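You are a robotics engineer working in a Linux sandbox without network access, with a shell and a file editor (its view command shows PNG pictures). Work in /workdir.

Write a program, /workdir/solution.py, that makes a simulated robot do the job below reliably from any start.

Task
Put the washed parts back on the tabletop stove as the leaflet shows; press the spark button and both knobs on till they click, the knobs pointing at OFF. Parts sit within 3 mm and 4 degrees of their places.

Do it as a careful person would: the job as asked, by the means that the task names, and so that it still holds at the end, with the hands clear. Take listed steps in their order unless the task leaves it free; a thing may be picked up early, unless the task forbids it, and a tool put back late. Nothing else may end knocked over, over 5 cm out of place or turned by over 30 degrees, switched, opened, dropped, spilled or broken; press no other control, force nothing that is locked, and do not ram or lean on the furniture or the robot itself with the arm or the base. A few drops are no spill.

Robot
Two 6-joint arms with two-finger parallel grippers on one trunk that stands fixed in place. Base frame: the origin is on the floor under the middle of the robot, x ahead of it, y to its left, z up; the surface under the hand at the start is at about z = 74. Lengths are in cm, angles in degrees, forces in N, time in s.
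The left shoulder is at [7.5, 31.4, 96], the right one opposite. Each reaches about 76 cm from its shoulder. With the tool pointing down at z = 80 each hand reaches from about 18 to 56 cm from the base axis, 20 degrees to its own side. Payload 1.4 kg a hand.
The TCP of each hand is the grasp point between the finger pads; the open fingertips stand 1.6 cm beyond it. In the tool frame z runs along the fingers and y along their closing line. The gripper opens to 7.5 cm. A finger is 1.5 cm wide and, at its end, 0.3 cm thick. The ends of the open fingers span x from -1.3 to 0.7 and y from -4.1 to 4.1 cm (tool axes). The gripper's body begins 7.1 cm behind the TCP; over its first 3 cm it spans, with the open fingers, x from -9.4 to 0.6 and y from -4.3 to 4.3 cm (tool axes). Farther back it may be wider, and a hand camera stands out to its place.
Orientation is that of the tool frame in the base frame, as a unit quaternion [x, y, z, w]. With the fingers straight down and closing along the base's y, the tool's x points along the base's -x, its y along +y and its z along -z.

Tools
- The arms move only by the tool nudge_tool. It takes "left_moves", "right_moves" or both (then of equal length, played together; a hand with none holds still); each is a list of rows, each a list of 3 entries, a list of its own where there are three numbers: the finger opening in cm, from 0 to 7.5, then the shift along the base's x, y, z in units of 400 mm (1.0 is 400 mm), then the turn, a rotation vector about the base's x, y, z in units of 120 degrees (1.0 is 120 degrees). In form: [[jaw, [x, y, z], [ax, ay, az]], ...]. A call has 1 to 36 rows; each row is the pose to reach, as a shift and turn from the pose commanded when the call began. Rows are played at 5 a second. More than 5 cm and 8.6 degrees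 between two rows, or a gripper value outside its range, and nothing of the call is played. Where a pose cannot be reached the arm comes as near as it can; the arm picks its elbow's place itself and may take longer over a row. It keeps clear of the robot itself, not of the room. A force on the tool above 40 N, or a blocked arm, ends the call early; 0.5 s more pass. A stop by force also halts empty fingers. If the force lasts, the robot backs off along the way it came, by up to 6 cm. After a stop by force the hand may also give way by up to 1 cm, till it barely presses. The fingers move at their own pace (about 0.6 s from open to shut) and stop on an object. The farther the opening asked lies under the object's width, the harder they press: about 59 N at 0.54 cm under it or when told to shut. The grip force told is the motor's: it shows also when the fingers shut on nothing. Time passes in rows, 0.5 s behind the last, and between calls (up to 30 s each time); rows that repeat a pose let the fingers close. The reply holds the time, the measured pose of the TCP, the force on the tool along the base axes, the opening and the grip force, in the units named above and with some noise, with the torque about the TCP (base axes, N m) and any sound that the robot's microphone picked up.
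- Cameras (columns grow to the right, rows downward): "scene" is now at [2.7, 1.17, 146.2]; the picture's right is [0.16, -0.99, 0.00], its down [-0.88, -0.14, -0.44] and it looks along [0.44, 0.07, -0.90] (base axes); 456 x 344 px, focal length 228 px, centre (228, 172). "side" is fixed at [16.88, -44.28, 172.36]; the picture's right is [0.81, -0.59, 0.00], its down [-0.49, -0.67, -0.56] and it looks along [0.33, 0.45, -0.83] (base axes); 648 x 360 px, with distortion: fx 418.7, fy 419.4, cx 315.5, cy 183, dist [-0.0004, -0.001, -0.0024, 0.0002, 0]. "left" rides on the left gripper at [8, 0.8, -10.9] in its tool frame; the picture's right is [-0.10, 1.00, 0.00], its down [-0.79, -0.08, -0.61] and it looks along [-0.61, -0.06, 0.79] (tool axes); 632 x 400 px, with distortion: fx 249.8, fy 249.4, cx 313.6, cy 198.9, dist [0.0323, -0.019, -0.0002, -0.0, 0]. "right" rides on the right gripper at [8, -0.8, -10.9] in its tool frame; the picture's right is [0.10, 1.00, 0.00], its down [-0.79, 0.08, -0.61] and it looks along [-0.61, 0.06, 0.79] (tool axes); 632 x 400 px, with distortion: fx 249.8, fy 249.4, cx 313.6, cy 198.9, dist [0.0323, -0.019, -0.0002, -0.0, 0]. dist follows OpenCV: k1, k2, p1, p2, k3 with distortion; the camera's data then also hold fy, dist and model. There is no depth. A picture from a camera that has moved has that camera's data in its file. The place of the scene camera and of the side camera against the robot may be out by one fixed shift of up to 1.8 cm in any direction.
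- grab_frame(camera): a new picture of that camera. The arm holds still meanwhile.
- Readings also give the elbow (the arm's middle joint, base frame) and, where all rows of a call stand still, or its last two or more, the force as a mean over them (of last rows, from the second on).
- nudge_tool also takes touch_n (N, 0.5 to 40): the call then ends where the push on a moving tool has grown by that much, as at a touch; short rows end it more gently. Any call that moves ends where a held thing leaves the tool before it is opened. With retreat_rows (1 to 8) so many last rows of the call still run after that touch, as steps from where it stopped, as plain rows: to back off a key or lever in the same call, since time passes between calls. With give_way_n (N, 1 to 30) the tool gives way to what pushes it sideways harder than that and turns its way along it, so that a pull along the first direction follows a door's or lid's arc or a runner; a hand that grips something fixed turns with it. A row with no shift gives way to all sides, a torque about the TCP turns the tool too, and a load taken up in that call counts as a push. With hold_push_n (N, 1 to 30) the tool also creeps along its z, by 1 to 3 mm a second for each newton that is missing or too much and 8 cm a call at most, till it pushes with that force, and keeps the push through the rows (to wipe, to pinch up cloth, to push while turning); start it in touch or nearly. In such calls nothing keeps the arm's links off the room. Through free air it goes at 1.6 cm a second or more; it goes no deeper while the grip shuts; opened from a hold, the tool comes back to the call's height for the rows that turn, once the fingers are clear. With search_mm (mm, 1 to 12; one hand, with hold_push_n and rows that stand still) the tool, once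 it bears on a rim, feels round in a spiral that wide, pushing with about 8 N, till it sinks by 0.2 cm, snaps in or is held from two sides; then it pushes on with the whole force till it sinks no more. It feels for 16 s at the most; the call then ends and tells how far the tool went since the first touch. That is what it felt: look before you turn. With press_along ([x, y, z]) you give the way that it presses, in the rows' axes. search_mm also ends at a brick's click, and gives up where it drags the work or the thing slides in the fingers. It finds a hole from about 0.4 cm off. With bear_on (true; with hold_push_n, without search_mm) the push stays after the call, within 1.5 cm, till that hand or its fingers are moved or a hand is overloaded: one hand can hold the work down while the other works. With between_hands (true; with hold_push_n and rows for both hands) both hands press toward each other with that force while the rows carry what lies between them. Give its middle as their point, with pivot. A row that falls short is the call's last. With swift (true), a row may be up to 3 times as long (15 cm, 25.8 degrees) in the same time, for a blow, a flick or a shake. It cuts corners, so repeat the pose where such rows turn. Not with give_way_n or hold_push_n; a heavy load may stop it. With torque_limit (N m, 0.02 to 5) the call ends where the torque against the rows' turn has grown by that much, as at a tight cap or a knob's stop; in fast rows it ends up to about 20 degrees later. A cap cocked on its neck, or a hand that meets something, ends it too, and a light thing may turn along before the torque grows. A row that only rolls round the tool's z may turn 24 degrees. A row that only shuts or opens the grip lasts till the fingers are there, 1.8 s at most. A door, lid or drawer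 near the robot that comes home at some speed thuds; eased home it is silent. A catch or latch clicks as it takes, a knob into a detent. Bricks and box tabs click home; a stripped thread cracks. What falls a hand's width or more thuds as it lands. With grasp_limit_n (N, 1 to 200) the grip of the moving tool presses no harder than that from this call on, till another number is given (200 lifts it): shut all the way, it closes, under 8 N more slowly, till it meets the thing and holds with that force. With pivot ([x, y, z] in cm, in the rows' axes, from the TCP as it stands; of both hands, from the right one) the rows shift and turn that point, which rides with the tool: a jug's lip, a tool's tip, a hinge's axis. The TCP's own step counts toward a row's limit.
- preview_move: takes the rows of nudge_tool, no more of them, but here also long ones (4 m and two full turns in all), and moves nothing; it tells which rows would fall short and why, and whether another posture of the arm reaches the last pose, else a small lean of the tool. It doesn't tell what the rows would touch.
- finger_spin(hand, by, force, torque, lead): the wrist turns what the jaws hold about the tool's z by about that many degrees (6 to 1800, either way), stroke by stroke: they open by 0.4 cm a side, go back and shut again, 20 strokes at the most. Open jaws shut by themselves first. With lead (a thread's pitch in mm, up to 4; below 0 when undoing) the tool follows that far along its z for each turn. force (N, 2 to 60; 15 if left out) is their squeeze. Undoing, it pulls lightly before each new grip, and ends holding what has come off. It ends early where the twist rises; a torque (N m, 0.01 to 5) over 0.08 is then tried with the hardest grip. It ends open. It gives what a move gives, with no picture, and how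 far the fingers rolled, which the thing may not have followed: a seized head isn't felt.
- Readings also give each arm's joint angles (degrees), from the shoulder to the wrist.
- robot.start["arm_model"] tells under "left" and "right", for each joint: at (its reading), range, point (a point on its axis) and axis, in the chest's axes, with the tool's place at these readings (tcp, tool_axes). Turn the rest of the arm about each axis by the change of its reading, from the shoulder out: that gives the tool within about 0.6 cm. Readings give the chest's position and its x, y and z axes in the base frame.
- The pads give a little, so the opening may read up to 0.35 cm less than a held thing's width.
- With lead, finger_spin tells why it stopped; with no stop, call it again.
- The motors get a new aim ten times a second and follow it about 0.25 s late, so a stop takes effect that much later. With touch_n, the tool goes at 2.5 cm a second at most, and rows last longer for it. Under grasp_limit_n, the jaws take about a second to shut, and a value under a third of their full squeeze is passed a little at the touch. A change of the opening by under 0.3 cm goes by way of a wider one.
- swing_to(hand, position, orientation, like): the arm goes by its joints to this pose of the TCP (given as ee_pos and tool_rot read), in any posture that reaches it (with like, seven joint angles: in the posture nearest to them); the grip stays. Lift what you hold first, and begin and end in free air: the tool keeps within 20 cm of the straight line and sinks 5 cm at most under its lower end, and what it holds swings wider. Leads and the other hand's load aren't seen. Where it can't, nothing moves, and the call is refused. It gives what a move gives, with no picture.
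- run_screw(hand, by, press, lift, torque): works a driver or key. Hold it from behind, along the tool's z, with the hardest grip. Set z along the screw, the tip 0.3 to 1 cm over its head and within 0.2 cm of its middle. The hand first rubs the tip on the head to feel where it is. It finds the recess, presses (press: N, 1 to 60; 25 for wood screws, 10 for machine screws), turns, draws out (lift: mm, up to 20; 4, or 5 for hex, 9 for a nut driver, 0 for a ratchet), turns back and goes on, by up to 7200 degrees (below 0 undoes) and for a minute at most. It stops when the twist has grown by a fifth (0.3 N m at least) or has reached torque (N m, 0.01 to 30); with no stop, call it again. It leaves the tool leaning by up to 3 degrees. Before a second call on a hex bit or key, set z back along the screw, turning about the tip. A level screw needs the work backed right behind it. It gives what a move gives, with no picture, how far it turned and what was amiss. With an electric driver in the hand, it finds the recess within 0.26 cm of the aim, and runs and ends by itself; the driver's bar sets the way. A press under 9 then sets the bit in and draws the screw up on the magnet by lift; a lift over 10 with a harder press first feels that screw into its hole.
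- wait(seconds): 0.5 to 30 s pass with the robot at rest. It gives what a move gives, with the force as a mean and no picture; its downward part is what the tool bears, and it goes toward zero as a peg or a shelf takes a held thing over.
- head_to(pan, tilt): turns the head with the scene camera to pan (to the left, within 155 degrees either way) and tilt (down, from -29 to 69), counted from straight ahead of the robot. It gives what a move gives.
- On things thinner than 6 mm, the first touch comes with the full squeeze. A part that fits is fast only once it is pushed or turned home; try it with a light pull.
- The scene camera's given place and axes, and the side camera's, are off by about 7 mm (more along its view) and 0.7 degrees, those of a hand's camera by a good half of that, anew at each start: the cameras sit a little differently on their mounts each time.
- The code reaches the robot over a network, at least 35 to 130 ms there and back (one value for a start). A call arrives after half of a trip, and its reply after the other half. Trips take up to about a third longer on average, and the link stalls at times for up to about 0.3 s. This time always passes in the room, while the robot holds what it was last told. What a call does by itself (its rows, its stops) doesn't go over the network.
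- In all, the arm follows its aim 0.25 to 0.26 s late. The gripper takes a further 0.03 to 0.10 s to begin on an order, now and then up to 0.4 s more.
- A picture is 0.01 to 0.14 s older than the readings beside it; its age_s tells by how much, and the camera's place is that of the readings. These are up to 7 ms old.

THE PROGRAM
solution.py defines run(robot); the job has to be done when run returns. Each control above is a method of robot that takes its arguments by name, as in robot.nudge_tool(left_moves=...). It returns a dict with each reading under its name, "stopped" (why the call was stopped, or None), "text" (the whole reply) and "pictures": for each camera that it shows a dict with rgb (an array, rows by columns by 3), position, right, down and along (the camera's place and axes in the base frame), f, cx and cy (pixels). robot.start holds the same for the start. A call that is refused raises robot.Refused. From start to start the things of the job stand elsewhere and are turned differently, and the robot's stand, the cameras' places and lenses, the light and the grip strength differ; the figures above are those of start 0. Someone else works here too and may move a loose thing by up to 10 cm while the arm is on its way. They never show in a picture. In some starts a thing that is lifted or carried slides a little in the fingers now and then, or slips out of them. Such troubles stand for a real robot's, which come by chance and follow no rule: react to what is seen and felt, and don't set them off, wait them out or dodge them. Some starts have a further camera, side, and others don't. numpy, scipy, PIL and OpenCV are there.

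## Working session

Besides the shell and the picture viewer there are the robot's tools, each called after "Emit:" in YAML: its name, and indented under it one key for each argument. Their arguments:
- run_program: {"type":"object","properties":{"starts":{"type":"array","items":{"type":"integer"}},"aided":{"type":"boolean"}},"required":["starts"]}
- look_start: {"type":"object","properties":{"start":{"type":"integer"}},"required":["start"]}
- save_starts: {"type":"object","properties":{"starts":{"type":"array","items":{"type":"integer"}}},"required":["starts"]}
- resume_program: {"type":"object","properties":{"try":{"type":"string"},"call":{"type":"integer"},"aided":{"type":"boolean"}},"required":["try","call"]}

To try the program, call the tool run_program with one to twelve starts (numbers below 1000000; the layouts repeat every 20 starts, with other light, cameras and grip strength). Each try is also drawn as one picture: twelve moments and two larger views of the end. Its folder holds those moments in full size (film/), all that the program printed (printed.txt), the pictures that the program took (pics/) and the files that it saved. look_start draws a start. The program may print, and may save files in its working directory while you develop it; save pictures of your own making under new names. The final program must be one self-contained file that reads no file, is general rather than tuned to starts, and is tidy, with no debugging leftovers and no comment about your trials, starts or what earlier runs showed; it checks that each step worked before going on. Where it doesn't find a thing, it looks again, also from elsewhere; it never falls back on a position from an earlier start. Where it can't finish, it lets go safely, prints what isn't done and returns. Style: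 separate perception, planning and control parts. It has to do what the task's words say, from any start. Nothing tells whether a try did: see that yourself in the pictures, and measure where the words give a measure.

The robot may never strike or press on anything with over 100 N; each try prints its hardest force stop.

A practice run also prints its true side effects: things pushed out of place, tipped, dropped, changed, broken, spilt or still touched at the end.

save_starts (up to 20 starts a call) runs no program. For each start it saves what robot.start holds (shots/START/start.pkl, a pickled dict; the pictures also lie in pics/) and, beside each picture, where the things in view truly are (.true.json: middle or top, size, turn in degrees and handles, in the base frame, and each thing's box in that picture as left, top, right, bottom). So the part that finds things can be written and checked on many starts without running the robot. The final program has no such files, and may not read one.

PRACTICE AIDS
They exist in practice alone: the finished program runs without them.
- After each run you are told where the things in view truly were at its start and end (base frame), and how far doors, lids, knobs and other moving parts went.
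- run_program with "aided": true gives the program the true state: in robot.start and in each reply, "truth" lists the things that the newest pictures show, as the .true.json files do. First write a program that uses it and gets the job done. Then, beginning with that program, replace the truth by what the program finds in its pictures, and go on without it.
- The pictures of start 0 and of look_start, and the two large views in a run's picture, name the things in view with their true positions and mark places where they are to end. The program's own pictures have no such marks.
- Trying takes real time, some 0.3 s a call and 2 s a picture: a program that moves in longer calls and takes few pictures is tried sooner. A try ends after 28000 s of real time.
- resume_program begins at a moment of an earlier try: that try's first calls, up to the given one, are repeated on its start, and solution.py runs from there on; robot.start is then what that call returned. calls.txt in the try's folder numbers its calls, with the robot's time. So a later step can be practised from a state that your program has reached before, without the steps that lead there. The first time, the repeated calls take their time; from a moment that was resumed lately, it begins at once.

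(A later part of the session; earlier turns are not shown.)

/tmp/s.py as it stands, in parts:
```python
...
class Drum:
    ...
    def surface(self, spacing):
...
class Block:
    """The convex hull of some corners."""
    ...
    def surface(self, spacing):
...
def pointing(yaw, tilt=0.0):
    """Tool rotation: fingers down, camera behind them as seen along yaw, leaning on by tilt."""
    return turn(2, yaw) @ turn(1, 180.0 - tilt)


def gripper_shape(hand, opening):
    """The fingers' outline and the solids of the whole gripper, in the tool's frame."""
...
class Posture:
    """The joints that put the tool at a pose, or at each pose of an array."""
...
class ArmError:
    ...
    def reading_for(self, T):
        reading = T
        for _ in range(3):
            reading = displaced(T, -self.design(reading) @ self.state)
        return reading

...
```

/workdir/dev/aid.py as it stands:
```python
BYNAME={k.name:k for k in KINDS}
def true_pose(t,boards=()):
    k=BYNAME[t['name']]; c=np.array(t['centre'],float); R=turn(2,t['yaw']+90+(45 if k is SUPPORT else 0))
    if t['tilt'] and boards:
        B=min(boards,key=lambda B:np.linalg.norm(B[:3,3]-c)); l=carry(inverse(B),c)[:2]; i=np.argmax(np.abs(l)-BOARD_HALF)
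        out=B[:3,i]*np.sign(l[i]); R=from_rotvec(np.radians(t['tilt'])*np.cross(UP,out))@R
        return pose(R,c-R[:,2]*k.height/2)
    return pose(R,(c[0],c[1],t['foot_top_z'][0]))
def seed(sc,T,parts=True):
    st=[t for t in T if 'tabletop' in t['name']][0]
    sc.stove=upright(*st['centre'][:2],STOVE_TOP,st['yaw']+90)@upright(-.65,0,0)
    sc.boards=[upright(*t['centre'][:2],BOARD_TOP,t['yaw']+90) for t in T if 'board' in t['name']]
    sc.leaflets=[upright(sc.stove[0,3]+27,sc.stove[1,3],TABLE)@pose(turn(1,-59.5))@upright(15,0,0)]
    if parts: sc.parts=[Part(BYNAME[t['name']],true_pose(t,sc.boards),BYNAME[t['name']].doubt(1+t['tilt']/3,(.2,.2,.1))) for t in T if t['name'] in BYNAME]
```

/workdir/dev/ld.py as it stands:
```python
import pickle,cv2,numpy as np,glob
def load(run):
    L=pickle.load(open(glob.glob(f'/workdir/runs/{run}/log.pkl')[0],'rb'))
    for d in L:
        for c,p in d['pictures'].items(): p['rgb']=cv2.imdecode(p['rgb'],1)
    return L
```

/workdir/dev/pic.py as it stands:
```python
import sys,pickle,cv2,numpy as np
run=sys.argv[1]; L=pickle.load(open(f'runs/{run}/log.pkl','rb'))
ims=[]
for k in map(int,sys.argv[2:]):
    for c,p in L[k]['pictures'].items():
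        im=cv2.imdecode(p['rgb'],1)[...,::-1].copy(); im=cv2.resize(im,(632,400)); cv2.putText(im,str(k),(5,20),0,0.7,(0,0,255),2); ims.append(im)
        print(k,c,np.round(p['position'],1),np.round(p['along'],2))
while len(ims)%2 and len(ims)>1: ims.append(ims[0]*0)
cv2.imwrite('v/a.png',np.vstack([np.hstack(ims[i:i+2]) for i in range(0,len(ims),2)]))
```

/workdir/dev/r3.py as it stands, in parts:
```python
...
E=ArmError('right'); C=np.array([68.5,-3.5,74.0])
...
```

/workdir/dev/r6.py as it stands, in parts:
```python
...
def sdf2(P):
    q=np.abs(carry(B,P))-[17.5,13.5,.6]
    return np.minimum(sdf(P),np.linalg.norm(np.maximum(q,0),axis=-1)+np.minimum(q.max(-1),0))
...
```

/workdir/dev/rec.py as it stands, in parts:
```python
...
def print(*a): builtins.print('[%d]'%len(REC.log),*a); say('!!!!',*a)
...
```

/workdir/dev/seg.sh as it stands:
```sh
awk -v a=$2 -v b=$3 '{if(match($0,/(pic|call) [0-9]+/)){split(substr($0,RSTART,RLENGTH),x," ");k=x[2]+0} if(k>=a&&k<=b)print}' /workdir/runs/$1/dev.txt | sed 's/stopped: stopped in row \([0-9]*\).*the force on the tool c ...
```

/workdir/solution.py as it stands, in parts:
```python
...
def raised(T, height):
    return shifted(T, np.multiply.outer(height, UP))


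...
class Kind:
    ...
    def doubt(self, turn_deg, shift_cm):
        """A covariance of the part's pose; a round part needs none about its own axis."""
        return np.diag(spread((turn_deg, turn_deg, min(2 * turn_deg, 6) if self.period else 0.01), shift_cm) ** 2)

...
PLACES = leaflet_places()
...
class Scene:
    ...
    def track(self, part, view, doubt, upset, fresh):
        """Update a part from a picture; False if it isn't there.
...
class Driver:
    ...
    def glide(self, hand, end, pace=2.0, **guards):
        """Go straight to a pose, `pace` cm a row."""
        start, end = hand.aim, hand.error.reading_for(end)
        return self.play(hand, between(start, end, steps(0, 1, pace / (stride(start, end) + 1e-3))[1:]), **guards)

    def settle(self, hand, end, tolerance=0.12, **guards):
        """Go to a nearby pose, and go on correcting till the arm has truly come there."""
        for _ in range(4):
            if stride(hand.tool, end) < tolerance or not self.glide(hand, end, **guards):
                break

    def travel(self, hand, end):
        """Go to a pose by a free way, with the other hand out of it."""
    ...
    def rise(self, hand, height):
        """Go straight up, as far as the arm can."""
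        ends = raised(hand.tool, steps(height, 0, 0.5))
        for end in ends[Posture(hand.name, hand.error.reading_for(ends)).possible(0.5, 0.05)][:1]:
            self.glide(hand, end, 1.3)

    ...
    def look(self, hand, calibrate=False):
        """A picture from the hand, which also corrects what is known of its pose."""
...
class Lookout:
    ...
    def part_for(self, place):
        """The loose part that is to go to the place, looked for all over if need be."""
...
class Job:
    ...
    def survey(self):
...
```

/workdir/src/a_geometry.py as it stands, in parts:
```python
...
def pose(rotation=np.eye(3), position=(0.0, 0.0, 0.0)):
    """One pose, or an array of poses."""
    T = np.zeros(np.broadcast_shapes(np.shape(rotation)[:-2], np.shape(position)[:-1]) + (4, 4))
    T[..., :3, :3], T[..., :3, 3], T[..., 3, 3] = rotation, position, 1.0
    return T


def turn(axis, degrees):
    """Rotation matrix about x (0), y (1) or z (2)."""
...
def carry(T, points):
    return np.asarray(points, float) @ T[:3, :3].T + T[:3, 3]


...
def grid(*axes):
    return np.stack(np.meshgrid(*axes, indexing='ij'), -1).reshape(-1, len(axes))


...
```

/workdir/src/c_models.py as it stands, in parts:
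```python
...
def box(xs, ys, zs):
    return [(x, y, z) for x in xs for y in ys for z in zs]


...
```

```bash
cd /workdir && cat src/d_arm.py src/b_shapes.py | head -330; cat dev/r7.py dev/r5.py
```

```text
# ======================================================================================
# Model of an arm: its kinematics, and how far the hand truly is from its readings
# ======================================================================================

HANDS = ('left', 'right')
SHOULDER = {'left': np.array([6.0, 30.0, 96.0]), 'right': np.array([6.0, -30.0, 96.0])}
UPPER_ARM, FOREARM, FOREARM_BEND = 26.4, np.hypot(6.0, 24.5), np.arctan2(6.0, 24.5)
WRIST = np.array([-4.4, 0.0, -16.63])    # in the tool's frame
JOINT_RANGE = np.array([[-148, 148], [-88, 118], [2, 163], [-88, 88], [2, 178], [-118, 118]])
BASE_FRONT, BASE_TOP, CHEST_FRONT = 16.0, 86.5, 11.3    # the arm keeps its hand out of these
HAND_CORNERS = np.array(box((-8.4, 0.7), (-6.4, 6.4), (-7.2,)) + box((0.7,), (-6.4, 6.4), (-5.3,))
                        + box((0.6,), (-4.0, 4.0), (1.6,)) + box((8.9,), (-2.4, 2.4), (-10.2,))
                        + box((10.2,), (-2.4, 2.4), (-12.0,)))


class Posture:
    """The joints that put the tool at a pose, or at each pose of an array."""

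    def __init__(self, hand, T):
        x, z = T[..., :3, 0], T[..., :3, 2]
        wrist = T[..., :3, :3] @ WRIST + T[..., :3, 3]
        away = wrist - SHOULDER[hand]
        out = unit(away * [1, 1, 0])
        across = np.cross(UP, out)
        link = unit(z - dot(z, across)[..., None] * across)
        bend_axis = np.cross(across, link) * -1
        shoulder, knuckle = SHOULDER[hand] + 2.0 * out, wrist - 7.4 * link
        far, high = dot(knuckle - shoulder, out), (knuckle - shoulder)[..., 2]
        span = np.hypot(far, high)
        fold = np.arccos(np.clip((span ** 2 - UPPER_ARM ** 2 - FOREARM ** 2) / (2 * UPPER_ARM * FOREARM), -1, 1))
        lift = np.arctan2(far, high) - np.arctan2(FOREARM * np.sin(fold), UPPER_ARM + FOREARM * np.cos(fold))
        pitch = np.arctan2(dot(link, out), link[..., 2]) % (2 * np.pi)
        elbow = shoulder + UPPER_ARM * (np.sin(lift)[..., None] * out + np.cos(lift)[..., None] * UP)
        self.T, self.out = T, out
        self.joints = np.degrees(np.stack([
            np.arctan2(out[..., 1], out[..., 0]), lift, fold + FOREARM_BEND,
            pitch - lift - fold - FOREARM_BEND, np.arccos(-dot(z, across)),
            np.arctan2(dot(x, np.cross(bend_axis, z)), -dot(x, bend_axis))], -1))
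        self.slack = UPPER_ARM + FOREARM - span
        self.hinges = [(SHOULDER[hand], UP), (shoulder, across), (elbow, across), (knuckle, across),
                       (wrist, bend_axis), (wrist, z)]

    @cached_property
    def leeway(self):
        """Degrees to the nearest end of a joint's range; 1 cm to the robot's body counts as 3."""
        x, _, z = np.moveaxis(self.T[..., :3, :3] @ HAND_CORNERS.T + self.T[..., :3, 3:], -2, 0)
        to_body = np.minimum(np.maximum(x - BASE_FRONT, z - BASE_TOP), x - CHEST_FRONT).min(-1)
        to_ends = np.minimum(self.joints - JOINT_RANGE[:, 0], JOINT_RANGE[:, 1] - self.joints).min(-1)
        return np.minimum(to_ends, 3 * to_body)

    def possible(self, leeway, slack):
        return (self.leeway > leeway) & (self.slack > slack)


class ArmError:
    """A Kalman filter on what parts the true pose of a hand from its reading.

    Its state holds, six numbers each: the joints' zero errors, the place of the arm, the place
    of the tool on the wrist, the joints' play, their sag, and a rest that fades as the hand moves.
    """

    REST = spread(0.12, 0.06)

    def __init__(self, hand):
        self.hand = hand
        self.state = np.r_[np.zeros(6), 0, -0.01, 0, 0, 0, 0, 0, 0.003, 0, 0.04, 0, -0.2,
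                           -0.085, -0.025, 0, 0, -0.05, -0.01, 0, 0, 0, 0.06, 0.05, 0.07, np.zeros(6)]
        self.covariance = np.diag(np.r_[
            1.0, 1.0, 1.0, 3.0, 3.0, 3.0, spread((0.3, 0.2, 1.2), (1.4, 1.4, 0.4)), spread(0.15, 0.07),
            [0.03] * 6, 0, 0.005, 0.005, 0.04, 0.04, 0.04, self.REST] ** 2)
        self.play = np.zeros(6)
        self.reading = None

    def follow(self, reading):
        """Take note of the hand's newest reading."""
        if self.reading is not None:
            before, now = (Posture(self.hand, T).joints for T in (self.reading, reading))
            self.play = np.clip(self.play + (now - before) / 0.15, -1, 1)
            step = displacement(reading, self.reading)
            self.unsettle(np.linalg.norm(step[3:]) / 25 + np.linalg.norm(step[:3]))
        self.reading = reading

    def unsettle(self, amount):
        keep = np.r_[np.ones(30), np.full(6, np.exp(-amount))]
        self.state = self.state * keep
        self.covariance = self.covariance * np.outer(keep, keep)
        self.covariance[30:, 30:] += np.diag((1 - keep[30:] ** 2) * self.REST ** 2)

    def allow_for_flex(self):
        """The arm bears on something and may be bent by it."""
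        self.covariance[30:, 30:] += np.diag(spread(0.8, 0.35) ** 2)

    def design(self, T):
        """How each number of the state displaces a hand that reads T."""
        tcp, hinges = T[..., :3, 3], Posture(self.hand, T).hinges
        weight_at = 0.6 * hinges[-1][0] + 0.4 * tcp
        joints, moments = np.zeros(T.shape[:-2] + (6, 6)), np.zeros(T.shape[:-2] + (1, 6))
        for i, (point, axis) in enumerate(hinges):
            joints[..., :3, i], joints[..., 3:, i] = np.radians(axis), np.radians(np.cross(axis, tcp - point))
            moments[..., 0, i] = dot(np.cross(UP, weight_at - point), axis)
        rest, tool = np.eye(6) + 0 * joints, 0 * joints
        base = rest.copy()
        base[..., 3:, :3] = np.cross((tcp - [40, 5, 80])[..., None, :], np.eye(3))
        tool[..., :3, :3] = tool[..., 3:, 3:] = T[..., :3, :3]
        return np.concatenate([joints, base, tool, joints * self.play, joints * moments, rest], -1)

    def true_pose(self):
        return displaced(self.reading, self.design(self.reading) @ self.state)

    def uncertainty(self):
        design = self.design(self.reading)
        return design @ self.covariance @ design.T

    def reading_for(self, T):
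        reading = T
        for _ in range(3):
            reading = displaced(T, -self.design(reading) @ self.state)
        return reading

    def learn(self, found, information):
        """Take in a fit of the true pose that had true_pose() and uncertainty() as its prior."""
        design, before = self.design(self.reading), self.uncertainty()
        gain = self.covariance @ design.T @ np.linalg.inv(before)
        after = np.linalg.inv(np.linalg.inv(before) + information)
        self.state = self.state + gain @ (displacement(found, self.reading) - design @ self.state)
        self.covariance = self.covariance - gain @ (before - after) @ gain.T


# ======================================================================================
# Shapes: solids with the edges that a camera sees on them
# ======================================================================================

class Drum:
    """An upright cylinder, with a bore or without."""

    def __init__(self, radius, z0, z1, bore=0.0, at=(0.0, 0.0)):
        self.radius, self.z0, self.z1, self.bore, self.at = radius, z0, z1, bore, np.array(at)

    def blocks(self, points, eye):
        """For each point, whether the solid stands between it and the eye."""
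        ray = eye - points
        rise = np.where(np.abs(ray[:, 2]) < 1e-9, 1e-9, ray[:, 2])
        ta, tb = (self.z0 - points[:, 2]) / rise, (self.z1 - points[:, 2]) / rise
        t0, t1 = np.maximum(np.minimum(ta, tb), 0), np.minimum(np.maximum(ta, tb), 1)
        start, flat = points[:, :2] - self.at, ray[:, :2]
        nearest = np.clip(-(start * flat).sum(1) / np.maximum((flat * flat).sum(1), 1e-9), t0, t1)
        r0, r1, least = (np.hypot(*(start + t[:, None] * flat).T) for t in (t0, t1, nearest))
        return (t0 < t1) & (least < self.radius) & (np.maximum(r0, r1) > self.bore)

    def surface(self, spacing):
        rings = []
        for r in steps(self.bore, self.radius, spacing):
            a = steps(0, 2 * np.pi, spacing / max(r, spacing))
            for z in steps(self.z0, self.z1, spacing) if r == self.radius else (self.z0, self.z1):
                rings.append(np.c_[r * np.cos(a), r * np.sin(a), 0 * a] + [*self.at, z])
        return np.vstack(rings)


class Block:
    """The convex hull of some corners."""

    def __init__(self, corners, grow=0.0):
        hull = ConvexHull(corners)
        self.triangles = hull.points[hull.simplices]
        self.planes = np.unique(hull.equations.round(6), axis=0) - [0, 0, 0, grow]

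    def blocks(self, points, eye):
        a = points @ self.planes[:, :3].T + self.planes[:, 3]
        b = self.planes[:, :3] @ eye + self.planes[:, 3]
        t = a / np.where(np.abs(a - b) < 1e-9, 1e-9, a - b)
        enter = np.where(a > 0, np.where(b > 0, 2.0, t), 0.0).max(1)
        leave = np.where((a <= 0) & (b > 0), t, 1.0).min(1)
        return enter < leave

    def surface(self, spacing):
        patches = []
        for a, b, c in self.triangles:
            longest = np.linalg.norm([a - b, b - c, c - a], axis=1).max()
            shares = grid(*[steps(0, 1, spacing / longest)] * 2)
            patches.append(a + shares[shares.sum(1) < 1.0001] @ [b - a, c - a])
        points = np.vstack(patches)
        sparse = np.unique((points / spacing).round(), axis=0, return_index=True)[1]
        return np.vstack([points[sparse], np.unique(self.triangles.reshape(-1, 3), axis=0)])


class Shape:
    """Sample points on the edges of a body, and the solids that hide things behind it.

    An edge lies between two faces and may be rounded. `tone` says how the body compares with
    its background along its outline: darker (-1), lighter (1) or either (0).
    """

    SKIN = 0.03

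    def __init__(self, tone=0, spacing=0.25):
        self.tone, self.spacing = tone, spacing
        self.solids, self.marks = [], []
        self.edges = np.zeros((0, 18))

    def _add(self, centre, tangent, face0, face1, rounding, length, side=0, weight=1.0, tone=None,
             crease=1.0):
        n = len(centre)
        vectors = [np.broadcast_to(v, (n, 3)) for v in (centre, tangent, face0, face1)]
        numbers = [rounding, side, weight, self.tone if tone is None else tone, length / n, crease]
        self.edges = np.vstack([self.edges, np.hstack(vectors + [np.tile(numbers, (n, 1))])])
        return self

    def rim(self, radius, z, facing0, facing1, at, **look):
        """A circular edge; its faces look outward (0), up (90), inward (180) or down (-90)."""
        n = int(np.clip(2 * np.pi * radius / self.spacing, 16, 96))
        a = np.linspace(0, 2 * np.pi, n, endpoint=False) + 0.01
        out = np.c_[np.cos(a), np.sin(a), np.zeros(n)]
        f0, f1 = (np.cos(f) * out + np.sin(f) * UP for f in np.radians([facing0, facing1]))
        return self._add(radius * out + [*at, z], np.cross(UP, out), f0, f1, 0.0, 2 * np.pi * radius, **look)

    def line(self, start, end, face0, face1, rounding=0.0, spacing=None, **look):
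        start, end, f0, f1 = (np.array(v, float) for v in (start, end, face0, face1))
        length = np.linalg.norm(end - start)
        n = int(max(2, length / (spacing or self.spacing)))
        centre = start + np.outer((np.arange(n) + 0.5) / n, end - start)
        f0, f1 = unit(f0), unit(f1)
        return self._add(centre - rounding * (f0 + f1) / (1 + f0 @ f1), unit(end - start), f0, f1,
                         rounding, length, **look)

    def flanks(self, radius, z0, z1, at, **look):
        """The two outlines of a cylinder's wall."""
        n = int(max(2, (z1 - z0) / self.spacing))
        axis = np.array([[*at, z] for z in z0 + (z1 - z0) * (np.arange(n) + 0.5) / n])
        for side in (-1, 1):
            self._add(axis, UP, UP, UP, radius, z1 - z0, side, **look)
        return self

    def lathe(self, profile, at=(0.0, 0.0), **look):
        """A turned body. Its section runs anticlockwise through (radius, z, weight as a crease)."""
        r, z, crease = np.array(profile, float).T
        r_next, z_next = np.roll(r, -1), np.roll(z, -1)
        facing = np.degrees(np.arctan2(r - r_next, z_next - z))
        for i in np.flatnonzero(r):
            self.rim(r[i], z[i], facing[i - 1], facing[i], at, crease=crease[i], **look)
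            if abs(facing[i]) < 12 and z_next[i] - z[i] > 0.4:
                self.flanks((r[i] + r_next[i]) / 2, z[i], z_next[i], at, **look)
        levels = np.unique(z)
        for z0, z1 in zip(levels, levels[1:]):
            outer, inner = (np.flatnonzero((a <= z0) & (b >= z1))[0] for a, b in ((z, z_next), (z_next, z)))
            radius = np.interp([z0, z1], [z[outer], z_next[outer]], [r[outer], r_next[outer]]).min()
            bore = np.interp([z0, z1], [z_next[inner], z[inner]], [r_next[inner], r[inner]]).max()
            if radius - bore > 2 * self.SKIN:
                self.solids.append(Drum(radius - self.SKIN, z0 + self.SKIN, z1 - self.SKIN,
                                        bore and bore + self.SKIN, at))
        return self

    def prism(self, outline, thickness, frame, rounding=0.0, **look):
        """A convex outline (x, z; anticlockwise) drawn out along y, then placed by `frame`."""
        outline = np.array(outline, float)
        along = np.roll(outline, -1, 0) - outline
        faces = np.c_[along[:, 1], np.zeros(len(outline)), -along[:, 0]] @ frame[:3, :3].T
        sides = [carry(frame, np.insert(outline, 1, s * thickness / 2, 1)) for s in (-1, 1)]
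        for i in range(len(outline)):
            self.line(sides[0][i], sides[1][i], faces[i - 1], faces[i], rounding, **look)
            for s, corners in zip((-1, 1), sides):
                self.line(corners[i - 1], corners[i], faces[i - 1], s * frame[:3, 1], rounding,
                          **look)
        self.solids.append(Block(np.vstack(sides), -self.SKIN - 0.35 * rounding))
        return self

    def blocks(self, points, eye):
        hidden = np.zeros(len(points), bool)
        for solid in self.solids:
            hidden |= solid.blocks(points, eye)
        return hidden

    @cached_property
    def cloud(self):
        """Points all over the solids."""
        return np.vstack([solid.surface(0.4) for solid in self.solids])

    def facing(self, eye):
        """The edges that face an eye at this place in the shape's frame."""
        e = self.edges
        centre, tangent, face0, face1 = e[:, 0:3], e[:, 3:6], e[:, 6:9], e[:, 9:12]
        rounding, side, weight, tone, length, crease = e[:, 12:].T
        sight = unit(eye - centre)
        seen0, seen1 = (face0 * sight).sum(1) > 0, (face1 * sight).sum(1) > 0
        outline = (seen0 != seen1) | (side != 0)
        middle, grazing = unit(face0 + face1), unit(np.cross(tangent, sight))
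        grazing *= np.where(side != 0, side, np.sign((grazing * middle).sum(1)))[:, None]
        points = centre + rounding[:, None] * np.where(outline[:, None], grazing, middle)
        weight = weight * np.where(outline, 1.0, crease)
        keep = np.flatnonzero((outline | (seen0 & seen1)) & (weight > 0))
        keep = keep[~self.blocks(points[keep], eye)]
        return Edges(points[keep], tangent[keep], grazing[keep], weight[keep],
                     (tone * outline)[keep], length[keep], keep)


@dataclass
class Edges:
    """Edge points of one shape as seen from one place, in the shape's frame."""
    points: np.ndarray
    tangent: np.ndarray
    outward: np.ndarray
    weight: np.ndarray
    tone: np.ndarray
    length: np.ndarray
    index: np.ndarray

    def only(self, keep):
        return Edges(*(values[keep] for values in vars(self).values()))


exec(open('/workdir/dev/r3.py').read().split('for name')[0])
run=sys.argv[1]; L=pickle.load(open(f'runs/{run}/log.pkl','rb')); k0,k1=map(int,sys.argv[2:4])
def rd(d): return pose(Rotation.from_quat(d['right_tool_rot']).as_matrix(),d['right_ee_pos'])
n=L[k0]['note']; D=n['tool']@inverse(rd(L[k0-1])); tr=Scene(); seed(tr,L[0]['truth']); G=tr.stove@inverse(n['stove'])
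cl=dense(0)
for k in range(k0,k1+1):
    d=L[k]
    if d["tag"]!="nudge_tool": continue
    T=G@D@rd(d); P=carry(T,cl); s=sdf(P); i=s.argmin()
    m=d['kw'].get('right_moves')
    print(k,d['tag'][:5],'cmd',np.round(np.array(m[-1][1])*40,2) if m else '','tip',carry(T,[.45,0,1.55]).round(2),'lean %.1f'%(180-lean_of(T)),'clear %.2f'%s[i],cl[i].round(1),P[i].round(1),'low %.2f'%P[:,2].min(),'F',d['right_wrist_force'],'T',d['right_torque'],'J',d['right_joint angles'])
exec(open('/workdir/dev/r6.py').read().split('if __name')[0])
import json,time
n=10; rng=np.random.default_rng(int(sys.argv[1]))
s=pickle.load(open(f'shots/{n}/start.pkl','rb')); T0=json.load(open(f'shots/{n}/pics/000_scene.true.json'))['things']
for rep in range(4):
    sc=Scene(); seed(sc,T0); hands=[Hand(h,s,s['pictures'][h]) for h in HANDS]
    for h in hands:
        h.error.follow(pose(pointing(0),(25,48 if h.name=='left' else -48,100))); h.error.state[:6]+=rng.normal(size=6)*[1,1,1,3,3,3]; h.error.state[9:12]+=rng.normal(size=3)*.3
    part=[p for p in sc.parts if p.kind is SMALL_HEAD][0]; part.pose=shifted(part.pose,rng.normal(size=3)*[.2,.2,.1]+[.2,0,0]); h=hands[1]
    for p in sc.parts:
        if p.kind in (PAN,LARGE_HEAD): p.pose=sc.goal([q for q in PLACES if q.kind is p.kind][int(p.pose[1,3]<0 and p.kind is PAN)]); p.place=True
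    t=time.time()
    try: hand,a,b,shift=plan_drag(sc,hands,part)
    except Mishap as m: print(m); continue
    print(hand.name,shift,'%.0fs'%(time.time()-t),end=' ')
    for T in between(a,b,[0,.5,1]): print(np.round([sdf2(carry(T,dense(0))).min(),carry(T,dense(0))[:,2].min(),Posture('right',h.error.reading_for(T)).slack,180-lean_of(T),np.degrees(np.arctan2(T[1,2],T[0,2]))],1),end='')
    part.pose=shifted(part.pose,shift); m=plan_move(sc,hands,part,PLACES[3]); print('%.1f'%m.cost,180-lean_of(m.pick))
```

```bash
cd /workdir && sh dev/seg.sh 018_start50 130 215 | cut -c1-200; for s in 70 90 110; do grep -n "DRAG" runs/018_start$s/dev.txt; done
```

```text
   call 130 left {'touch_n': 8} F [-1.1, -0.5, 2.8] w 5.42 
pic 131 l 0.73/2215 | rner head 0.90,0.90/422 [ 0.0 -0.1 -0.0 | 0.02 -0.01 -0.00] at 54.77 16.94 81.43 l0.1 y-10.6 TRUE [54.1, 17.5] y-90.0 t0 z81.4 
     misfit 0.16 0.02 0.1
   jaws 7.3999999999999995 -> 7.42
pic 134 l 0.73/2394 | rner head 0.74,0.76/571 [-0.0 -0.2 -0.0 | 0.17 -0.02 -0.01] at 54.78 16.93 81.40 l0.2 y-10.7 TRUE [54.1, 17.5] y-90.0 t0 z81.4 
     misfit 0.17 -0.01 0.2
== right small burner head left cost inf lean 20 twist 0 from [69.  -4.2 73.9] direct
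== DRAG right [ 2.1 -7.7  0. ] lean 52 slack 0.50
pic 138 r 0.28/685 DIS
   call 139 right {'touch_n': 12} F [-0.1, 0.2, 0.1] w 0.0 
   call 140 right {'touch_n': 12} F [-1.6, -0.2, 0.6] w 0.0 
   call 141 right {'touch_n': 8} F [-3.1, -0.4, 3.5] w 0.0 
   call 142 right {'touch_n': 15} F [-0.1, 0.8, 0.2] w 0.0 
   LOSE small burner head [69.  -4.2 73.9] 4
pic 145 r 0.84/698
pic 147 r 0.92/1593
     admit small burner head m1.24 at 68.9 -4.2 73.9 l0 TRUE [68.5, -3.5] y-5.0 t0 z74.0
   LOSE small burner head [68.9 -4.2 73.9] 4
pic 150 r 0.86/1868
     admit small burner head m1.39 at 68.9 -4.1 74.0 l0 TRUE [68.5, -3.5] y-5.0 t0 z74.0
== right small burner head left cost inf lean 20 twist 0 from [68.9 -4.1 74. ] direct
== DRAG right [ 2.1 -7.7  0. ] lean 56 slack 0.37
!!!! the right arm has no free way; trying again
== right small burner head left cost inf lean 20 twist 0 from [68.9 -4.1 74. ] direct
== DRAG right [ 2.1 -7.7  0. ] lean 56 slack 0.37
pic 153 r 0.85/717
   call 154 right {'touch_n': 12} F [2.8, 0.7, -0.7] w 0.0 
   call 155 right {'touch_n': 12} F [-0.7, 0.0, -0.5] w 0.0 
   call 156 right {'touch_n': 8} F [-1.0, -0.1, 3.4] w 0.0 
   call 157 right {'touch_n': 15} F [0.2, 0.6, -0.4] w 0.0 
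   LOSE small burner head [68.9 -4.1 74. ] 4
pic 160 r 0.85/739
pic 162 r 0.92/1611
     admit small burner head m1.24 at 68.9 -4.2 73.9 l0 TRUE [68.5, -3.5] y-5.0 t0 z74.0
   LOSE small burner head [68.9 -4.2 73.9] 4
pic 165 r 0.86/1831
     admit small burner head m1.42 at 68.9 -4.1 74.0 l0 TRUE [68.5, -3.5] y-5.0 t0 z74.0
== right small burner head left cost inf lean 20 twist 0 from [68.9 -4.1 74. ] direct
== DRAG right [ 2.1 -7.7  0. ] lean 56 slack 0.41
pic 167 r 0.87/699
   call 168 right {'touch_n': 12} F [-0.7, -0.9, 0.3] w 0.0 
   call 169 right {'touch_n': 12} F [-2.6, -1.4, 0.9] w 0.0 
   call 170 right {'touch_n': 12} F [-2.0, -0.2, -0.5] w 0.0 
   call 171 right {'touch_n': 12} F [-2.0, -0.5, -0.4] w 0.0 
   call 172 right {'touch_n': 8} F [1.7, -0.4, 2.6] w 0.0 
   call 173 right {'touch_n': 15} F [0.7, -0.5, 0.3] w 0.0 
   LOSE small burner head [68.9 -4.1 74. ] 4
pic 176 r 0.85/711
pic 178 r 0.92/1591
     admit small burner head m1.24 at 69.0 -4.3 73.8 l0 TRUE [68.5, -3.5] y-5.0 t0 z74.0
   LOSE small burner head [69.  -4.3 73.8] 4
pic 181 r 0.87/1871
     admit small burner head m1.40 at 68.9 -4.1 74.0 l0 TRUE [68.5, -3.5] y-5.0 t0 z74.0
== right small burner head left cost inf lean 20 twist 0 from [68.9 -4.1 74. ] direct
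== DRAG right [ 2.1 -7.7  0. ] lean 56 slack 0.37
!!!! the right arm has no free way; trying again
== right small burner head left cost inf lean 20 twist 0 from [68.9 -4.1 74. ] direct
== DRAG right [ 2.1 -7.7  0. ] lean 56 slack 0.37
pic 184 r 0.79/724
   call 185 right {'touch_n': 12} F [-3.6, -0.8, 0.7] w 0.0 
   call 186 right {'touch_n': 12} F [0.4, 0.4, -1.9] w 0.0 
   call 187 right {'touch_n': 12} F [1.0, -0.3, -0.2] w 0.0 
   call 188 right {'touch_n': 12} F [1.1, 0.4, -1.1] w 0.0 
   call 189 right {'touch_n': 8} F [4.5, 0.7, 1.0] w 0.0 
   call 190 right {'touch_n': 15} F [0.0, 0.5, -0.3] w 0.0 
   LOSE small burner head [68.9 -4.1 74. ] 4
pic 193 r 0.83/736
pic 195 r 0.92/1633
     admit small burner head m1.25 at 69.0 -4.3 73.9 l0 TRUE [68.5, -3.5] y-5.0 t0 z74.0
   LOSE small burner head [69.  -4.3 73.9] 4
pic 198 r 0.85/1908
     admit small burner head m1.40 at 68.9 -4.1 74.0 l0 TRUE [68.5, -3.5] y-5.0 t0 z74.0
== right small burner head left cost inf lean 20 twist 0 from [68.9 -4.1 74. ] direct
== DRAG right [ 2.1 -7.7  0. ] lean 56 slack 0.35
pic 200 r 0.86/703
   call 201 right {'touch_n': 12} F [2.4, 1.0, -1.4] w 0.01 
   call 202 right {'touch_n': 8} F [-1.6, -0.4, 2.7] w 0.01 
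   call 203 right {'touch_n': 15} F [2.0, 0.6, -0.6] w 0.01 
   LOSE small burner head [68.9 -4.1 74. ] 4
pic 206 r 0.86/723
pic 208 r 0.92/1658
     admit small burner head m1.28 at 68.8 -4.2 73.9 l0 TRUE [68.3, -3.5] y-6.0 t0 z74.0
   LOSE small burner head [68.8 -4.2 73.9] 4
pic 211 r 0.87/1845
     admit small burner head m1.42 at 68.7 -4.1 74.0 l0 TRUE [68.3, -3.5] y-6.0 t0 z74.0
== right small burner head left cost inf lean 20 twist 0 from [68.7 -4.1 74. ] direct
== DRAG right [ 2.3 -8.7  0. ] lean 56 slack 0.52
!!!! the right arm has no free way; trying again
== right small burner head left cost inf lean 20 twist 0 from [68.7 -4.1 74. ] direct
== DRAG right [ 2.3 -8.7  0. ] lean 56 slack 0.52
pic 214 r 0.81/732
   call 215 right {'touch_n': 12} F [-1.9, -1.0, 1.2] w 0.01 
145:== DRAG right [ 2.3 -8.7  0. ] lean 56 slack 0.42
164:== DRAG right [ 2.3 -8.7  0. ] lean 56 slack 0.42
167:== DRAG right [ 2.3 -8.7  0. ] lean 56 slack 0.41
184:== DRAG right [ 2.3 -8.7  0. ] lean 56 slack 0.36
201:== DRAG right [ 2.3 -8.7  0. ] lean 56 slack 0.41
204:== DRAG right [ 2.3 -8.7  0. ] lean 56 slack 0.41
215:== DRAG right [-0. -8.  0.] lean 52 slack 0.49
229:== DRAG right [-0. -9.  0.] lean 52 slack 0.49
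232:== DRAG right [-0. -9.  0.] lean 52 slack 0.49
246:== DRAG right [ 2.3 -8.7  0. ] lean 52 slack 0.51
186:== DRAG right [  2.8 -10.6   0. ] lean 56 slack 0.47
198:== DRAG right [ 2.3 -8.7  0. ] lean 56 slack 0.35
201:== DRAG right [ 2.3 -8.7  0. ] lean 56 slack 0.35
213:== DRAG right [ 2.3 -8.7  0. ] lean 56 slack 0.40
236:== DRAG right [  2.8 -10.6   0. ] lean 57 slack 0.65
255:== DRAG right [  3.1 -11.6   0. ] lean 56 slack 0.33
148:== DRAG right [ 2.3 -8.7  0. ] lean 56 slack 0.39
170:== DRAG right [ 2.3 -8.7  0. ] lean 57 slack 0.42
173:== DRAG right [ 2.3 -8.7  0. ] lean 54 slack 0.41
195:== DRAG right [ 2.3 -8.7  0. ] lean 54 slack 0.42
211:== DRAG right [  2.8 -10.6   0. ] lean 54 slack 0.52
214:== DRAG right [  2.8 -10.6   0. ] lean 54 slack 0.52
```

```bash
cd /workdir && python dev/r7.py 018_start50 153 158 | cut -c1-260; python dev/r7.py 018_start50 167 174 | cut -c1-260;  python dev/r7.py 018_start50 200 204 | cut -c1-260; python dev/pic.py 018_start50 153 160 162 165; cat dev/r3.py dev/r6.py
```

```text
154 nudge cmd [-0.12  0.   -4.63] tip [68.16 -3.42 76.66] lean 55.7 clear 0.61 [ 0.7  2.4 -5. ] [63.1 -5.8 80.8] low 76.02 F [2.8, 0.7, -0.7] T [-0.02, 0.02, 0.02] J [16.2, 80.5, 0.0, 34.9, 15.5, 63.2, -1.1]
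155 nudge cmd [-0.01  0.02 -0.07] tip [68.11 -3.48 76.56] lean 55.4 clear 0.52 [ 0.7  2.4 -5. ] [63.1 -5.8 80.8] low 76.01 F [-0.7, 0.0, -0.5] T [0.03, 0.01, -0.01] J [16.2, 80.6, 0.0, 34.6, 15.9, 63.5, -1.4]
156 nudge cmd [ 0.03  0.02 -1.26] tip [68.73 -3.18 76.27] lean 57.1 clear 0.35 [  8.9   0.8 -10.2] [ 56.7 -11.3  76.2] low 75.23 F [-1.0, -0.1, 3.4] T [0.01, -0.03, 0.0] J [16.3, 82.0, 0.0, 33.7, 13.5, 63.5, -0.9]
157 nudge cmd [ 2.16 -7.43 -0.33] tip [ 70.36 -11.    74.74] lean 52.9 clear 0.56 [ 0.7  4.5 -7. ] [ 62.5 -11.4  80.4] low 74.88 F [0.2, 0.6, -0.4] T [-0.01, 0.01, 0.0] J [11.4, 78.3, 0.0, 42.0, 11.3, 69.7, -6.8]
158 nudge cmd [-0.15 -0.01  5.24] tip [ 70.22 -11.16  79.73] lean 52.6 clear 4.49 [ 0.7  1.8 -3.6] [ 65.9 -12.1  83. ] low 79.95 F [0.6, -0.2, -0.4] T [0.04, -0.02, 0.0] J [11.4, 73.1, 0.0, 40.6, 18.2, 69.7, -6.8]
168 nudge cmd [ 0.07  0.07 -4.47] tip [68.52 -3.56 76.45] lean 54.7 clear 0.78 [  8.9   0.8 -10.2] [ 56.6 -11.8  77. ] low 76.11 F [-0.7, -0.9, 0.3] T [0.01, -0.02, -0.01] J [15.9, 85.6, 0.0, 23.9, 22.2, 63.2, -1.6]
169 nudge cmd [-0.03  0.08 -0.03] tip [68.45 -3.5  76.31] lean 54.7 clear 0.65 [ 0.7  2.6 -5.3] [63.2 -5.8 80.8] low 75.97 F [-2.6, -1.4, 0.9] T [-0.03, 0.01, -0.01] J [16.0, 85.1, 0.0, 25.1, 21.4, 63.3, -1.5]
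170 nudge cmd [0.05 0.03 0.13] tip [68.58 -3.34 76.39] lean 55.3 clear 0.48 [  8.9   0.8 -10.2] [ 56.6 -11.5  76.8] low 75.87 F [-2.0, -0.2, -0.5] T [0.03, -0.03, 0.0] J [16.2, 84.0, 0.0, 27.8, 19.0, 63.7, -1.2]
171 nudge cmd [-0.01 -0.03  0.05] tip [68.58 -3.32 76.39] lean 55.4 clear 0.50 [  8.9   0.8 -10.2] [ 56.6 -11.5  76.8] low 75.86 F [-2.0, -0.5, -0.4] T [-0.02, 0.01, -0.01] J [16.2, 84.0, 0.0, 27.7, 19.0, 63.7, -1.2]
172 nudge cmd [-0.03 -0.03 -1.3 ] tip [69.05 -3.13 76.03] lean 56.7 clear 0.35 [  8.9   0.8 -10.2] [ 57.1 -11.3  76.1] low 75.11 F [1.7, -0.4, 2.6] T [0.0, -0.03, -0.02] J [16.0, 86.0, 0.0, 25.3, 18.0, 63.0, -0.8]
173 nudge cmd [ 1.73 -7.56 -0.33] tip [ 70.22 -11.09  74.55] lean 52.8 clear 0.20 [ 0.7  4.5 -7. ] [ 62.4 -11.1  80.2] low 74.72 F [0.7, -0.5, 0.3] T [-0.05, 0.02, -0.01] J [11.8, 76.6, 0.0, 45.4, 8.6, 72.3, -4.4]
174 nudge cmd [-0.2   0.02  5.23] tip [ 70.05 -11.25  79.79] lean 52.7 clear 4.32 [ 0.7  1.8 -3.6] [ 65.7 -12.   83. ] low 79.99 F [2.5, 1.5, -0.7] T [-0.04, -0.01, 0.01] J [11.8, 70.4, 0.0, 45.6, 14.7, 72.2, -4.4]
201 nudge cmd [ 0.09 -0.02 -4.44] tip [68.58 -3.46 76.63] lean 55.3 clear 0.61 [  8.9   0.8 -10.2] [ 56.6 -11.6  77.1] low 76.11 F [2.4, 1.0, -1.4] T [-0.03, -0.01, 0.05] J [16.0, 84.4, 0.0, 26.7, 20.0, 63.4, -1.2]
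202 nudge cmd [-0.03  0.07 -1.36] tip [69.35 -3.08 76.31] lean 57.4 clear 0.27 [  8.9   0.8 -10.2] [ 57.4 -11.3  76.2] low 75.17 F [-1.6, -0.4, 2.7] T [0.02, -0.01, 0.01] J [16.1, 86.9, 0.0, 24.0, 18.0, 63.2, -1.0]
203 nudge cmd [ 1.64 -7.49 -0.35] tip [ 70.45 -10.99  74.76] lean 52.9 clear 0.25 [ 0.7  4.5 -7. ] [ 62.6 -10.9  80.4] low 74.89 F [2.0, 0.6, -0.6] T [0.02, 0.02, -0.03] J [11.9, 77.5, 0.0, 43.5, 9.7, 72.4, -4.3]
204 nudge cmd [-0.1   0.01  5.26] tip [ 70.24 -11.16  79.65] lean 52.5 clear 4.35 [ 0.7  2.2 -4.7] [ 65.1 -12.1  83.6] low 79.89 F [-1.0, 0.6, -0.7] T [-0.01, -0.06, 0.0] J [11.8, 72.2, 0.0, 42.6, 16.5, 72.3, -4.3]
153 right [ 58.2 -13.3  82. ] [0.75 0.66 0.02]
160 right [ 52.1 -17.3  88.2] [ 0.89  0.32 -0.33]
162 right [ 45.4  -3.1 107.2] [ 0.05 -0.39 -0.92]
165 right [ 56.7 -27.   89.4] [ 0.4   0.88 -0.23]
exec(open('/workdir/dev/ba.py').read()); exec(open('/workdir/dev/aid.py').read())
E=ArmError('right'); C=np.array([68.5,-3.5,74.0])
def sdf(P):
    q=np.abs(P-[50.05,8,74.])-(np.array([13,19,6.6])-.89)
    return np.minimum(np.linalg.norm(np.maximum(q,0),axis=-1)+np.minimum(q.max(-1),0)-.89,P[...,2]-74+.0)
def dense(op):
    lens = pose(turn(1, -37.5), (8.0, -0.8, -10.9))
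    camera = Block(carry(lens, box((-1.1, 1.1), (-1.6, 1.6), (-2.2, 0.0)))); stalk = Block(box((0.0, 8.0), (-0.4, 0.4), (-12.4, -11.6)))
    p=np.vstack([s.surface(.5) for s in [*gripper_shape('right',op).solids,camera,stalk]]); return p[(p[:,2]>-14)&(p[:,2]<.5)&((p[:,0]>-1)|(np.abs(p[:,1])>op/2+1))]
for name,op,z,shorts,rolls in (('body',5.3,.8,(0,.7,1.3),range(-15,16,5)),('boss',3.6,1.65,(0,.5),range(-15,16,5)),('bore',0,1.75,(0,),range(-60,61,10)),('top near',0,1.52,(1.7,),range(-60,61,10))):
    cl=dense(op); rows=[]
    for tilt in np.arange(36,60,2):
      for yaw in range(10,70,5):
        for roll in rolls:
          for sh in shorts:
            R=pointing(yaw,tilt)@turn(2,roll); tip=R@[.35,0,1.6]
            T=pose(R,C+[0,0,z+.25]-tip-turn(2,yaw)@[sh,0,0]); P=Posture('right',E.reading_for(T))
            if P.slack>0.0: rows.append((sdf(carry(T,cl)).min(),P.slack,tilt,yaw,roll,sh))
    print(name)
    for r in sorted(rows,reverse=True)[:5]: print('  ',np.round(r,2))
exec(open('/workdir/dev/r3.py').read().split('for name')[0])
B=inverse(upright(50.9,-27.6,74,3))
def sdf2(P):
    q=np.abs(carry(B,P))-[17.5,13.5,.6]
    return np.minimum(sdf(P),np.linalg.norm(np.maximum(q,0),axis=-1)+np.minimum(q.max(-1),0))
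if __name__=='__main__':
  cl=dense(0); A=grid(range(10,90,3),np.arange(30,66,1.5),range(-60,91,10))
  R=np.array([pointing(y,t)@turn(2,r) for y,t,r in A])
  for z in (1.75,):
    T=pose(R,C+[0,0,z]-R@[.6,0,1.6]); P=Posture('right',E.reading_for(T))
    ok=(P.slack>0)&(P.leeway>2.5); d=np.array([sdf2(carry(t,cl)).min() for t in T[ok]]); s=P.slack[ok]
    for need in (0,.1,.2,.4,.7,1.2):
      m=np.where(s>need,d,-9)
      for i in np.argsort(-m)[:2]:
        Q=carry(T[ok][i],cl); print(z,need,'clear %.2f'%m[i],A[ok][i],P.joints[ok][i].round(0),'low %.2f'%Q[:,2].min(),cl[sdf2(Q).argmin()].round(1))
```

View /workdir/v/a.png

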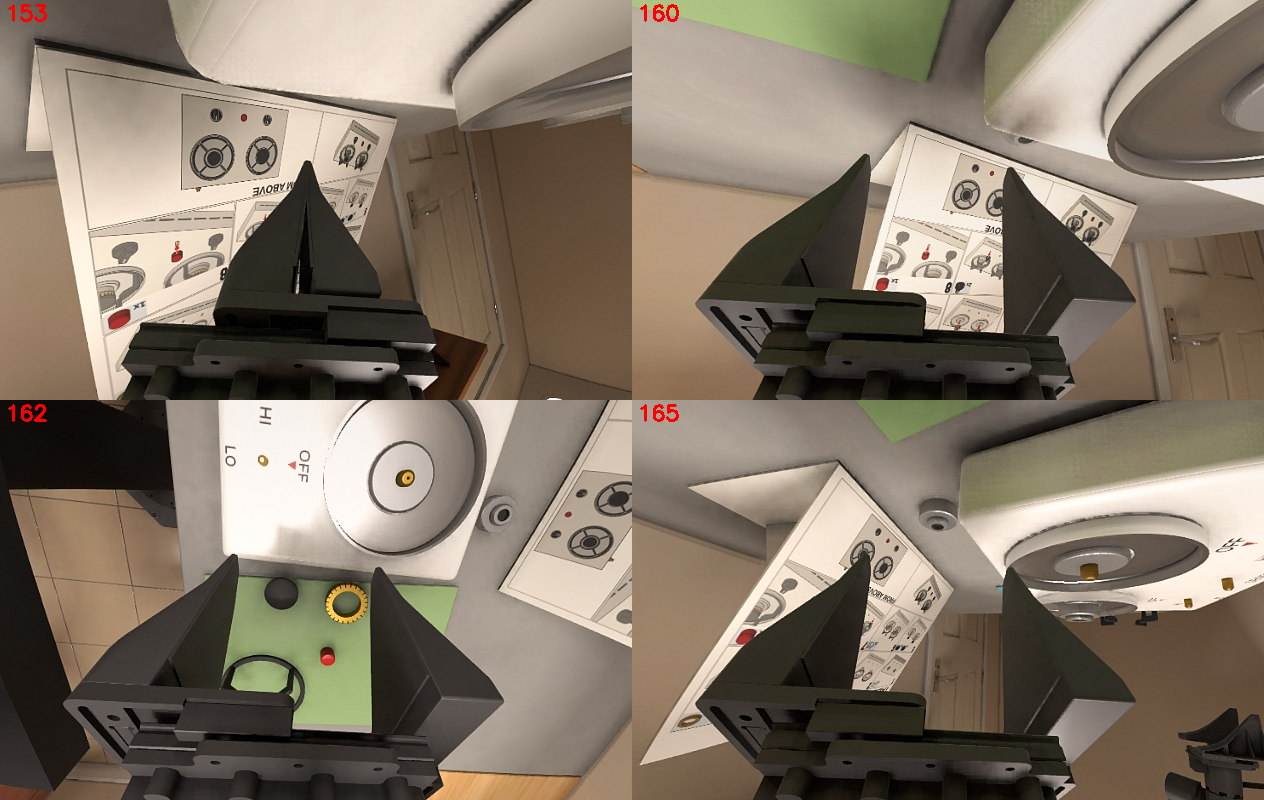

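```bash
cd /workdir && cat > dev/r8.py <<'EOF'
exec(open('/workdir/dev/r6.py').read().split('if __name')[0])
A=grid(range(10,80,3),np.arange(36,64,1.5),range(-50,51,10))
R=np.array([pointing(y,t)@turn(2,r) for y,t,r in A])
def full(op):
    lens = pose(turn(1, -37.5), (8.0, -0.8, -10.9))
    camera = Block(carry(lens, box((-1.1, 1.1), (-1.6, 1.6), (-2.2, 0.0)))); stalk = Block(box((0.0, 8.0), (-0.4, 0.4), (-12.4, -11.6)))
    p=np.vstack([s.surface(.6) for s in [*gripper_shape('right',op).solids,camera,stalk]]); return p[(p[:,2]>-14)&((p[:,0]>-1)|(np.abs(p[:,1])>op/2+1))]
for name,tgt in (('bore',(0,0,1.75)),('shoulder',(0.2,1.6,1.6)),('side',(0.3,2.5,1.0))):
  for op in (0,3,5,7.5):
    cl=full(op)
    T=pose(R,C+tgt-R@[.6,op/2+(.15 if op else 0),1.6]); P=Posture('right',E.reading_for(T))
    ok=(P.slack>0.3)&(P.leeway>2.5); d=np.array([sdf2(carry(t,cl)).min() for t in T[ok]])
    i=d.argmax(); Q=carry(T[ok][i],cl); print(name,op,'clear %.2f'%d[i],A[ok][i],'slack %.2f'%P.slack[ok][i],cl[sdf2(Q).argmin()].round(1))
EOF
OMP_NUM_THREADS=1 python dev/r8.py; python - <<'EOF'
exec(open('/workdir/dev/ba.py').read())
import pickle
L=pickle.load(open('/workdir/runs/018_start50/log.pkl','rb')); n=L[153]['note']
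print(n['stove'].round(2)); T=n['leaflets'][0]; print(carry(T,[[-15,-21.5,0],[-15,21.5,0],[15,-21.5,0]]).round(1))
EOF
```

```text
bore 0 clear 0.50 [49. 54. 20.] slack 0.71 [ 0.7  2.6 -5.3]
bore 3 clear 0.52 [43.  52.5 20. ] slack 0.75 [ 0.7  4.  -5.3]
bore 5 clear 0.44 [34. 48. 10.] slack 0.32 [ 0.7  5.  -5.3]
bore 7.5 clear 0.58 [28.  46.5 10. ] slack 0.38 [ 0.7  6.3 -5.3]
shoulder 0 clear -0.02 [49. 54. 10.] slack 0.42 [ 0.7  3.4 -6.2]
shoulder 3 clear -0.03 [43. 54. 10.] slack 0.65 [ 0.7  4.1 -5.9]
shoulder 5 clear 0.17 [40.  52.5 10. ] slack 0.32 [ 0.7  5.  -5.3]
shoulder 7.5 clear 0.14 [34. 51. 10.] slack 0.44 [ 0.7  6.3 -5.6]
side 0 clear -0.73 [55.  58.5 10. ] slack 0.32 [ 0.7  3.4 -6.3]
side 3 clear -0.64 [46. 57. 10.] slack 0.67 [ 0.7  4.1 -7. ]
side 5 clear -0.44 [43.  55.5 10. ] slack 0.36 [ 0.7  4.5 -7. ]
side 7.5 clear -0.45 [34.  52.5 10. ] slack 0.54 [  8.9   0.8 -10.2]
[[ 1.    0.01  0.   50.52]
 [-0.01  1.    0.    7.49]
 [ 0.    0.    1.   80.6 ]
 [ 0.    0.    0.    1.  ]]
[[ 73.2 -14.   74.8]
 [ 81.4  28.2  74.3]
 [ 89.7 -17.   99.7]]
```

```bash
cd /workdir && cat > dev/x1.py <<'EOF'


def _run(robot):
    job=Job(robot); job.survey(); d,sc,lo=job.driver,job.scene,job.lookout
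    part=lo.part_for(PLACES[3]); hand=d.hands[1]
    def show(tag):
        v=d.look(hand); ok=sc.track(part,v,part.kind.doubt(.3,(.4,.4,.05)),part.kind.doubt(2,(2,2,.1)),False)
        print(tag,'tip-head',(carry(hand.tool,(.6,0,1.6))-part.pose[:3,3]).round(2),'head',part.pose[:3,3].round(2),ok,'F',REC.last.get('right_wrist_force'))
    R=pointing(10,50); fw=turn(2,10)[:,0]; lat=turn(2,10)[:,1]
    def at(p,op=0): return pose(R,p-R@(.6,op/2,1.6))
    for k,(depth,sgn) in enumerate(((.3,1),(1.0,-1),(2.5,1))):
        hand.jaw=0.0
        top=lambda: carry(part.pose,(0,0,2.13))
        d.travel(hand,raised(at(top()),4)); show('hover')
        d.settle(hand,raised(at(top()),.7)); show('near')
        d.settle(hand,raised(at(top()),.4)); show('nearer')
        p=top()
        d.glide(hand,raised(at(p),-.4-depth),.3); show('down %.1f'%depth)
        d.glide(hand,raised(at(p+sgn*2.5*lat),-.4-depth),.4); show('drag')
        d.rise(hand,4)
EOF
cat src/*.py dev/rec.py dev/x1.py > solution.py
```

```text
(no output)
```

Emit:
run_program:
  starts: [62]
  aided: true

```text
start 62: the program ran to its end; ended at 775 s after 257 calls; force stops 0; side effects: none; picture: runs/019_start62/film.png
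truly, at the start (base frame, cm): tabletop stove middle [45.6, 3.0, 78.3], turned -90.0 degrees; drip pan middle [56.6, 43.4, 75.3], turned -91.0 degrees; pan support middle [37.3, 43.8, 77.3], turned -91.0 degrees; large burner head middle [60.3, 28.6, 75.7], turned -91.0 degrees; large flame ring middle [50.6, -23.2, 75.2], turned -90.0 degrees; large burner cap middle [42.3, 29.0, 75.3], turned -91.0 degrees; drip pan middle [53.8, -42.3, 75.3], turned -76.0 degrees; pan support middle [36.3, -37.9, 77.3], turned -90.0 degrees; small burner head middle [69.5, -27.7, 75.1], turned 7.0 degrees; small flame ring middle [51.3, 28.8, 75.2], turned -91.0 degrees; small burner cap middle [40.6, -26.8, 75.3], turned 33.0 degrees; stove knob middle [30.5, 26.3, 76.0], turned 70.0 degrees; stove knob middle [29.3, -20.7, 76.0], turned -30.0 degrees; spark button middle [46.1, -30.4, 75.6], turned -90.0 degrees; green draining board middle [46.1, -32.2, 74.3], turned -90.0 degrees; teal draining board middle [47.0, 37.9, 74.3], turned -91.0 degrees
truly, at the end (base frame, cm): tabletop stove middle [45.6, 3.0, 78.3], turned -90.0 degrees; drip pan middle [56.6, 43.4, 75.3], turned -91.0 degrees; pan support middle [37.3, 43.8, 77.3], turned -91.0 degrees; large burner head middle [60.3, 28.6, 75.7], turned -91.0 degrees; large flame ring middle [50.6, -23.2, 75.2], turned -90.0 degrees; large burner cap middle [42.3, 29.0, 75.3], turned -91.0 degrees; drip pan middle [53.8, -42.3, 75.3], turned -76.0 degrees; pan support middle [36.3, -37.9, 77.3], turned -90.0 degrees; small burner head middle [78.7, -24.6, 75.1], turned 10.0 degrees; small flame ring middle [51.3, 28.8, 75.2], turned -91.0 degrees; small burner cap middle [40.6, -26.8, 75.3], turned 33.0 degrees; stove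 knob middle [30.5, 26.3, 76.0], turned 70.0 degrees; stove knob middle [29.3, -20.7, 76.0], turned -30.0 degrees; spark button middle [46.1, -30.4, 75.6], turned -90.0 degrees; teal draining board middle [47.0, 37.9, 74.3], turned -91.0 degrees; green draining board middle [46.1, -32.2, 74.3], turned -90.0 degrees
[258] Traceback (most recent call last):
  File "solution.py", line 2294, in run
    try: _run(REC)
         ~~~~^^^^^
  File "solution.py", line 2301, in _run
    part=lo.part_for(PLACES[3]); hand=d.hands[1]
  File "solution.py", line 1904, in part_for
    raise NotFound(f'no {place.kind.name} was found')
<run_path>.NotFound: no small burner head was found
```

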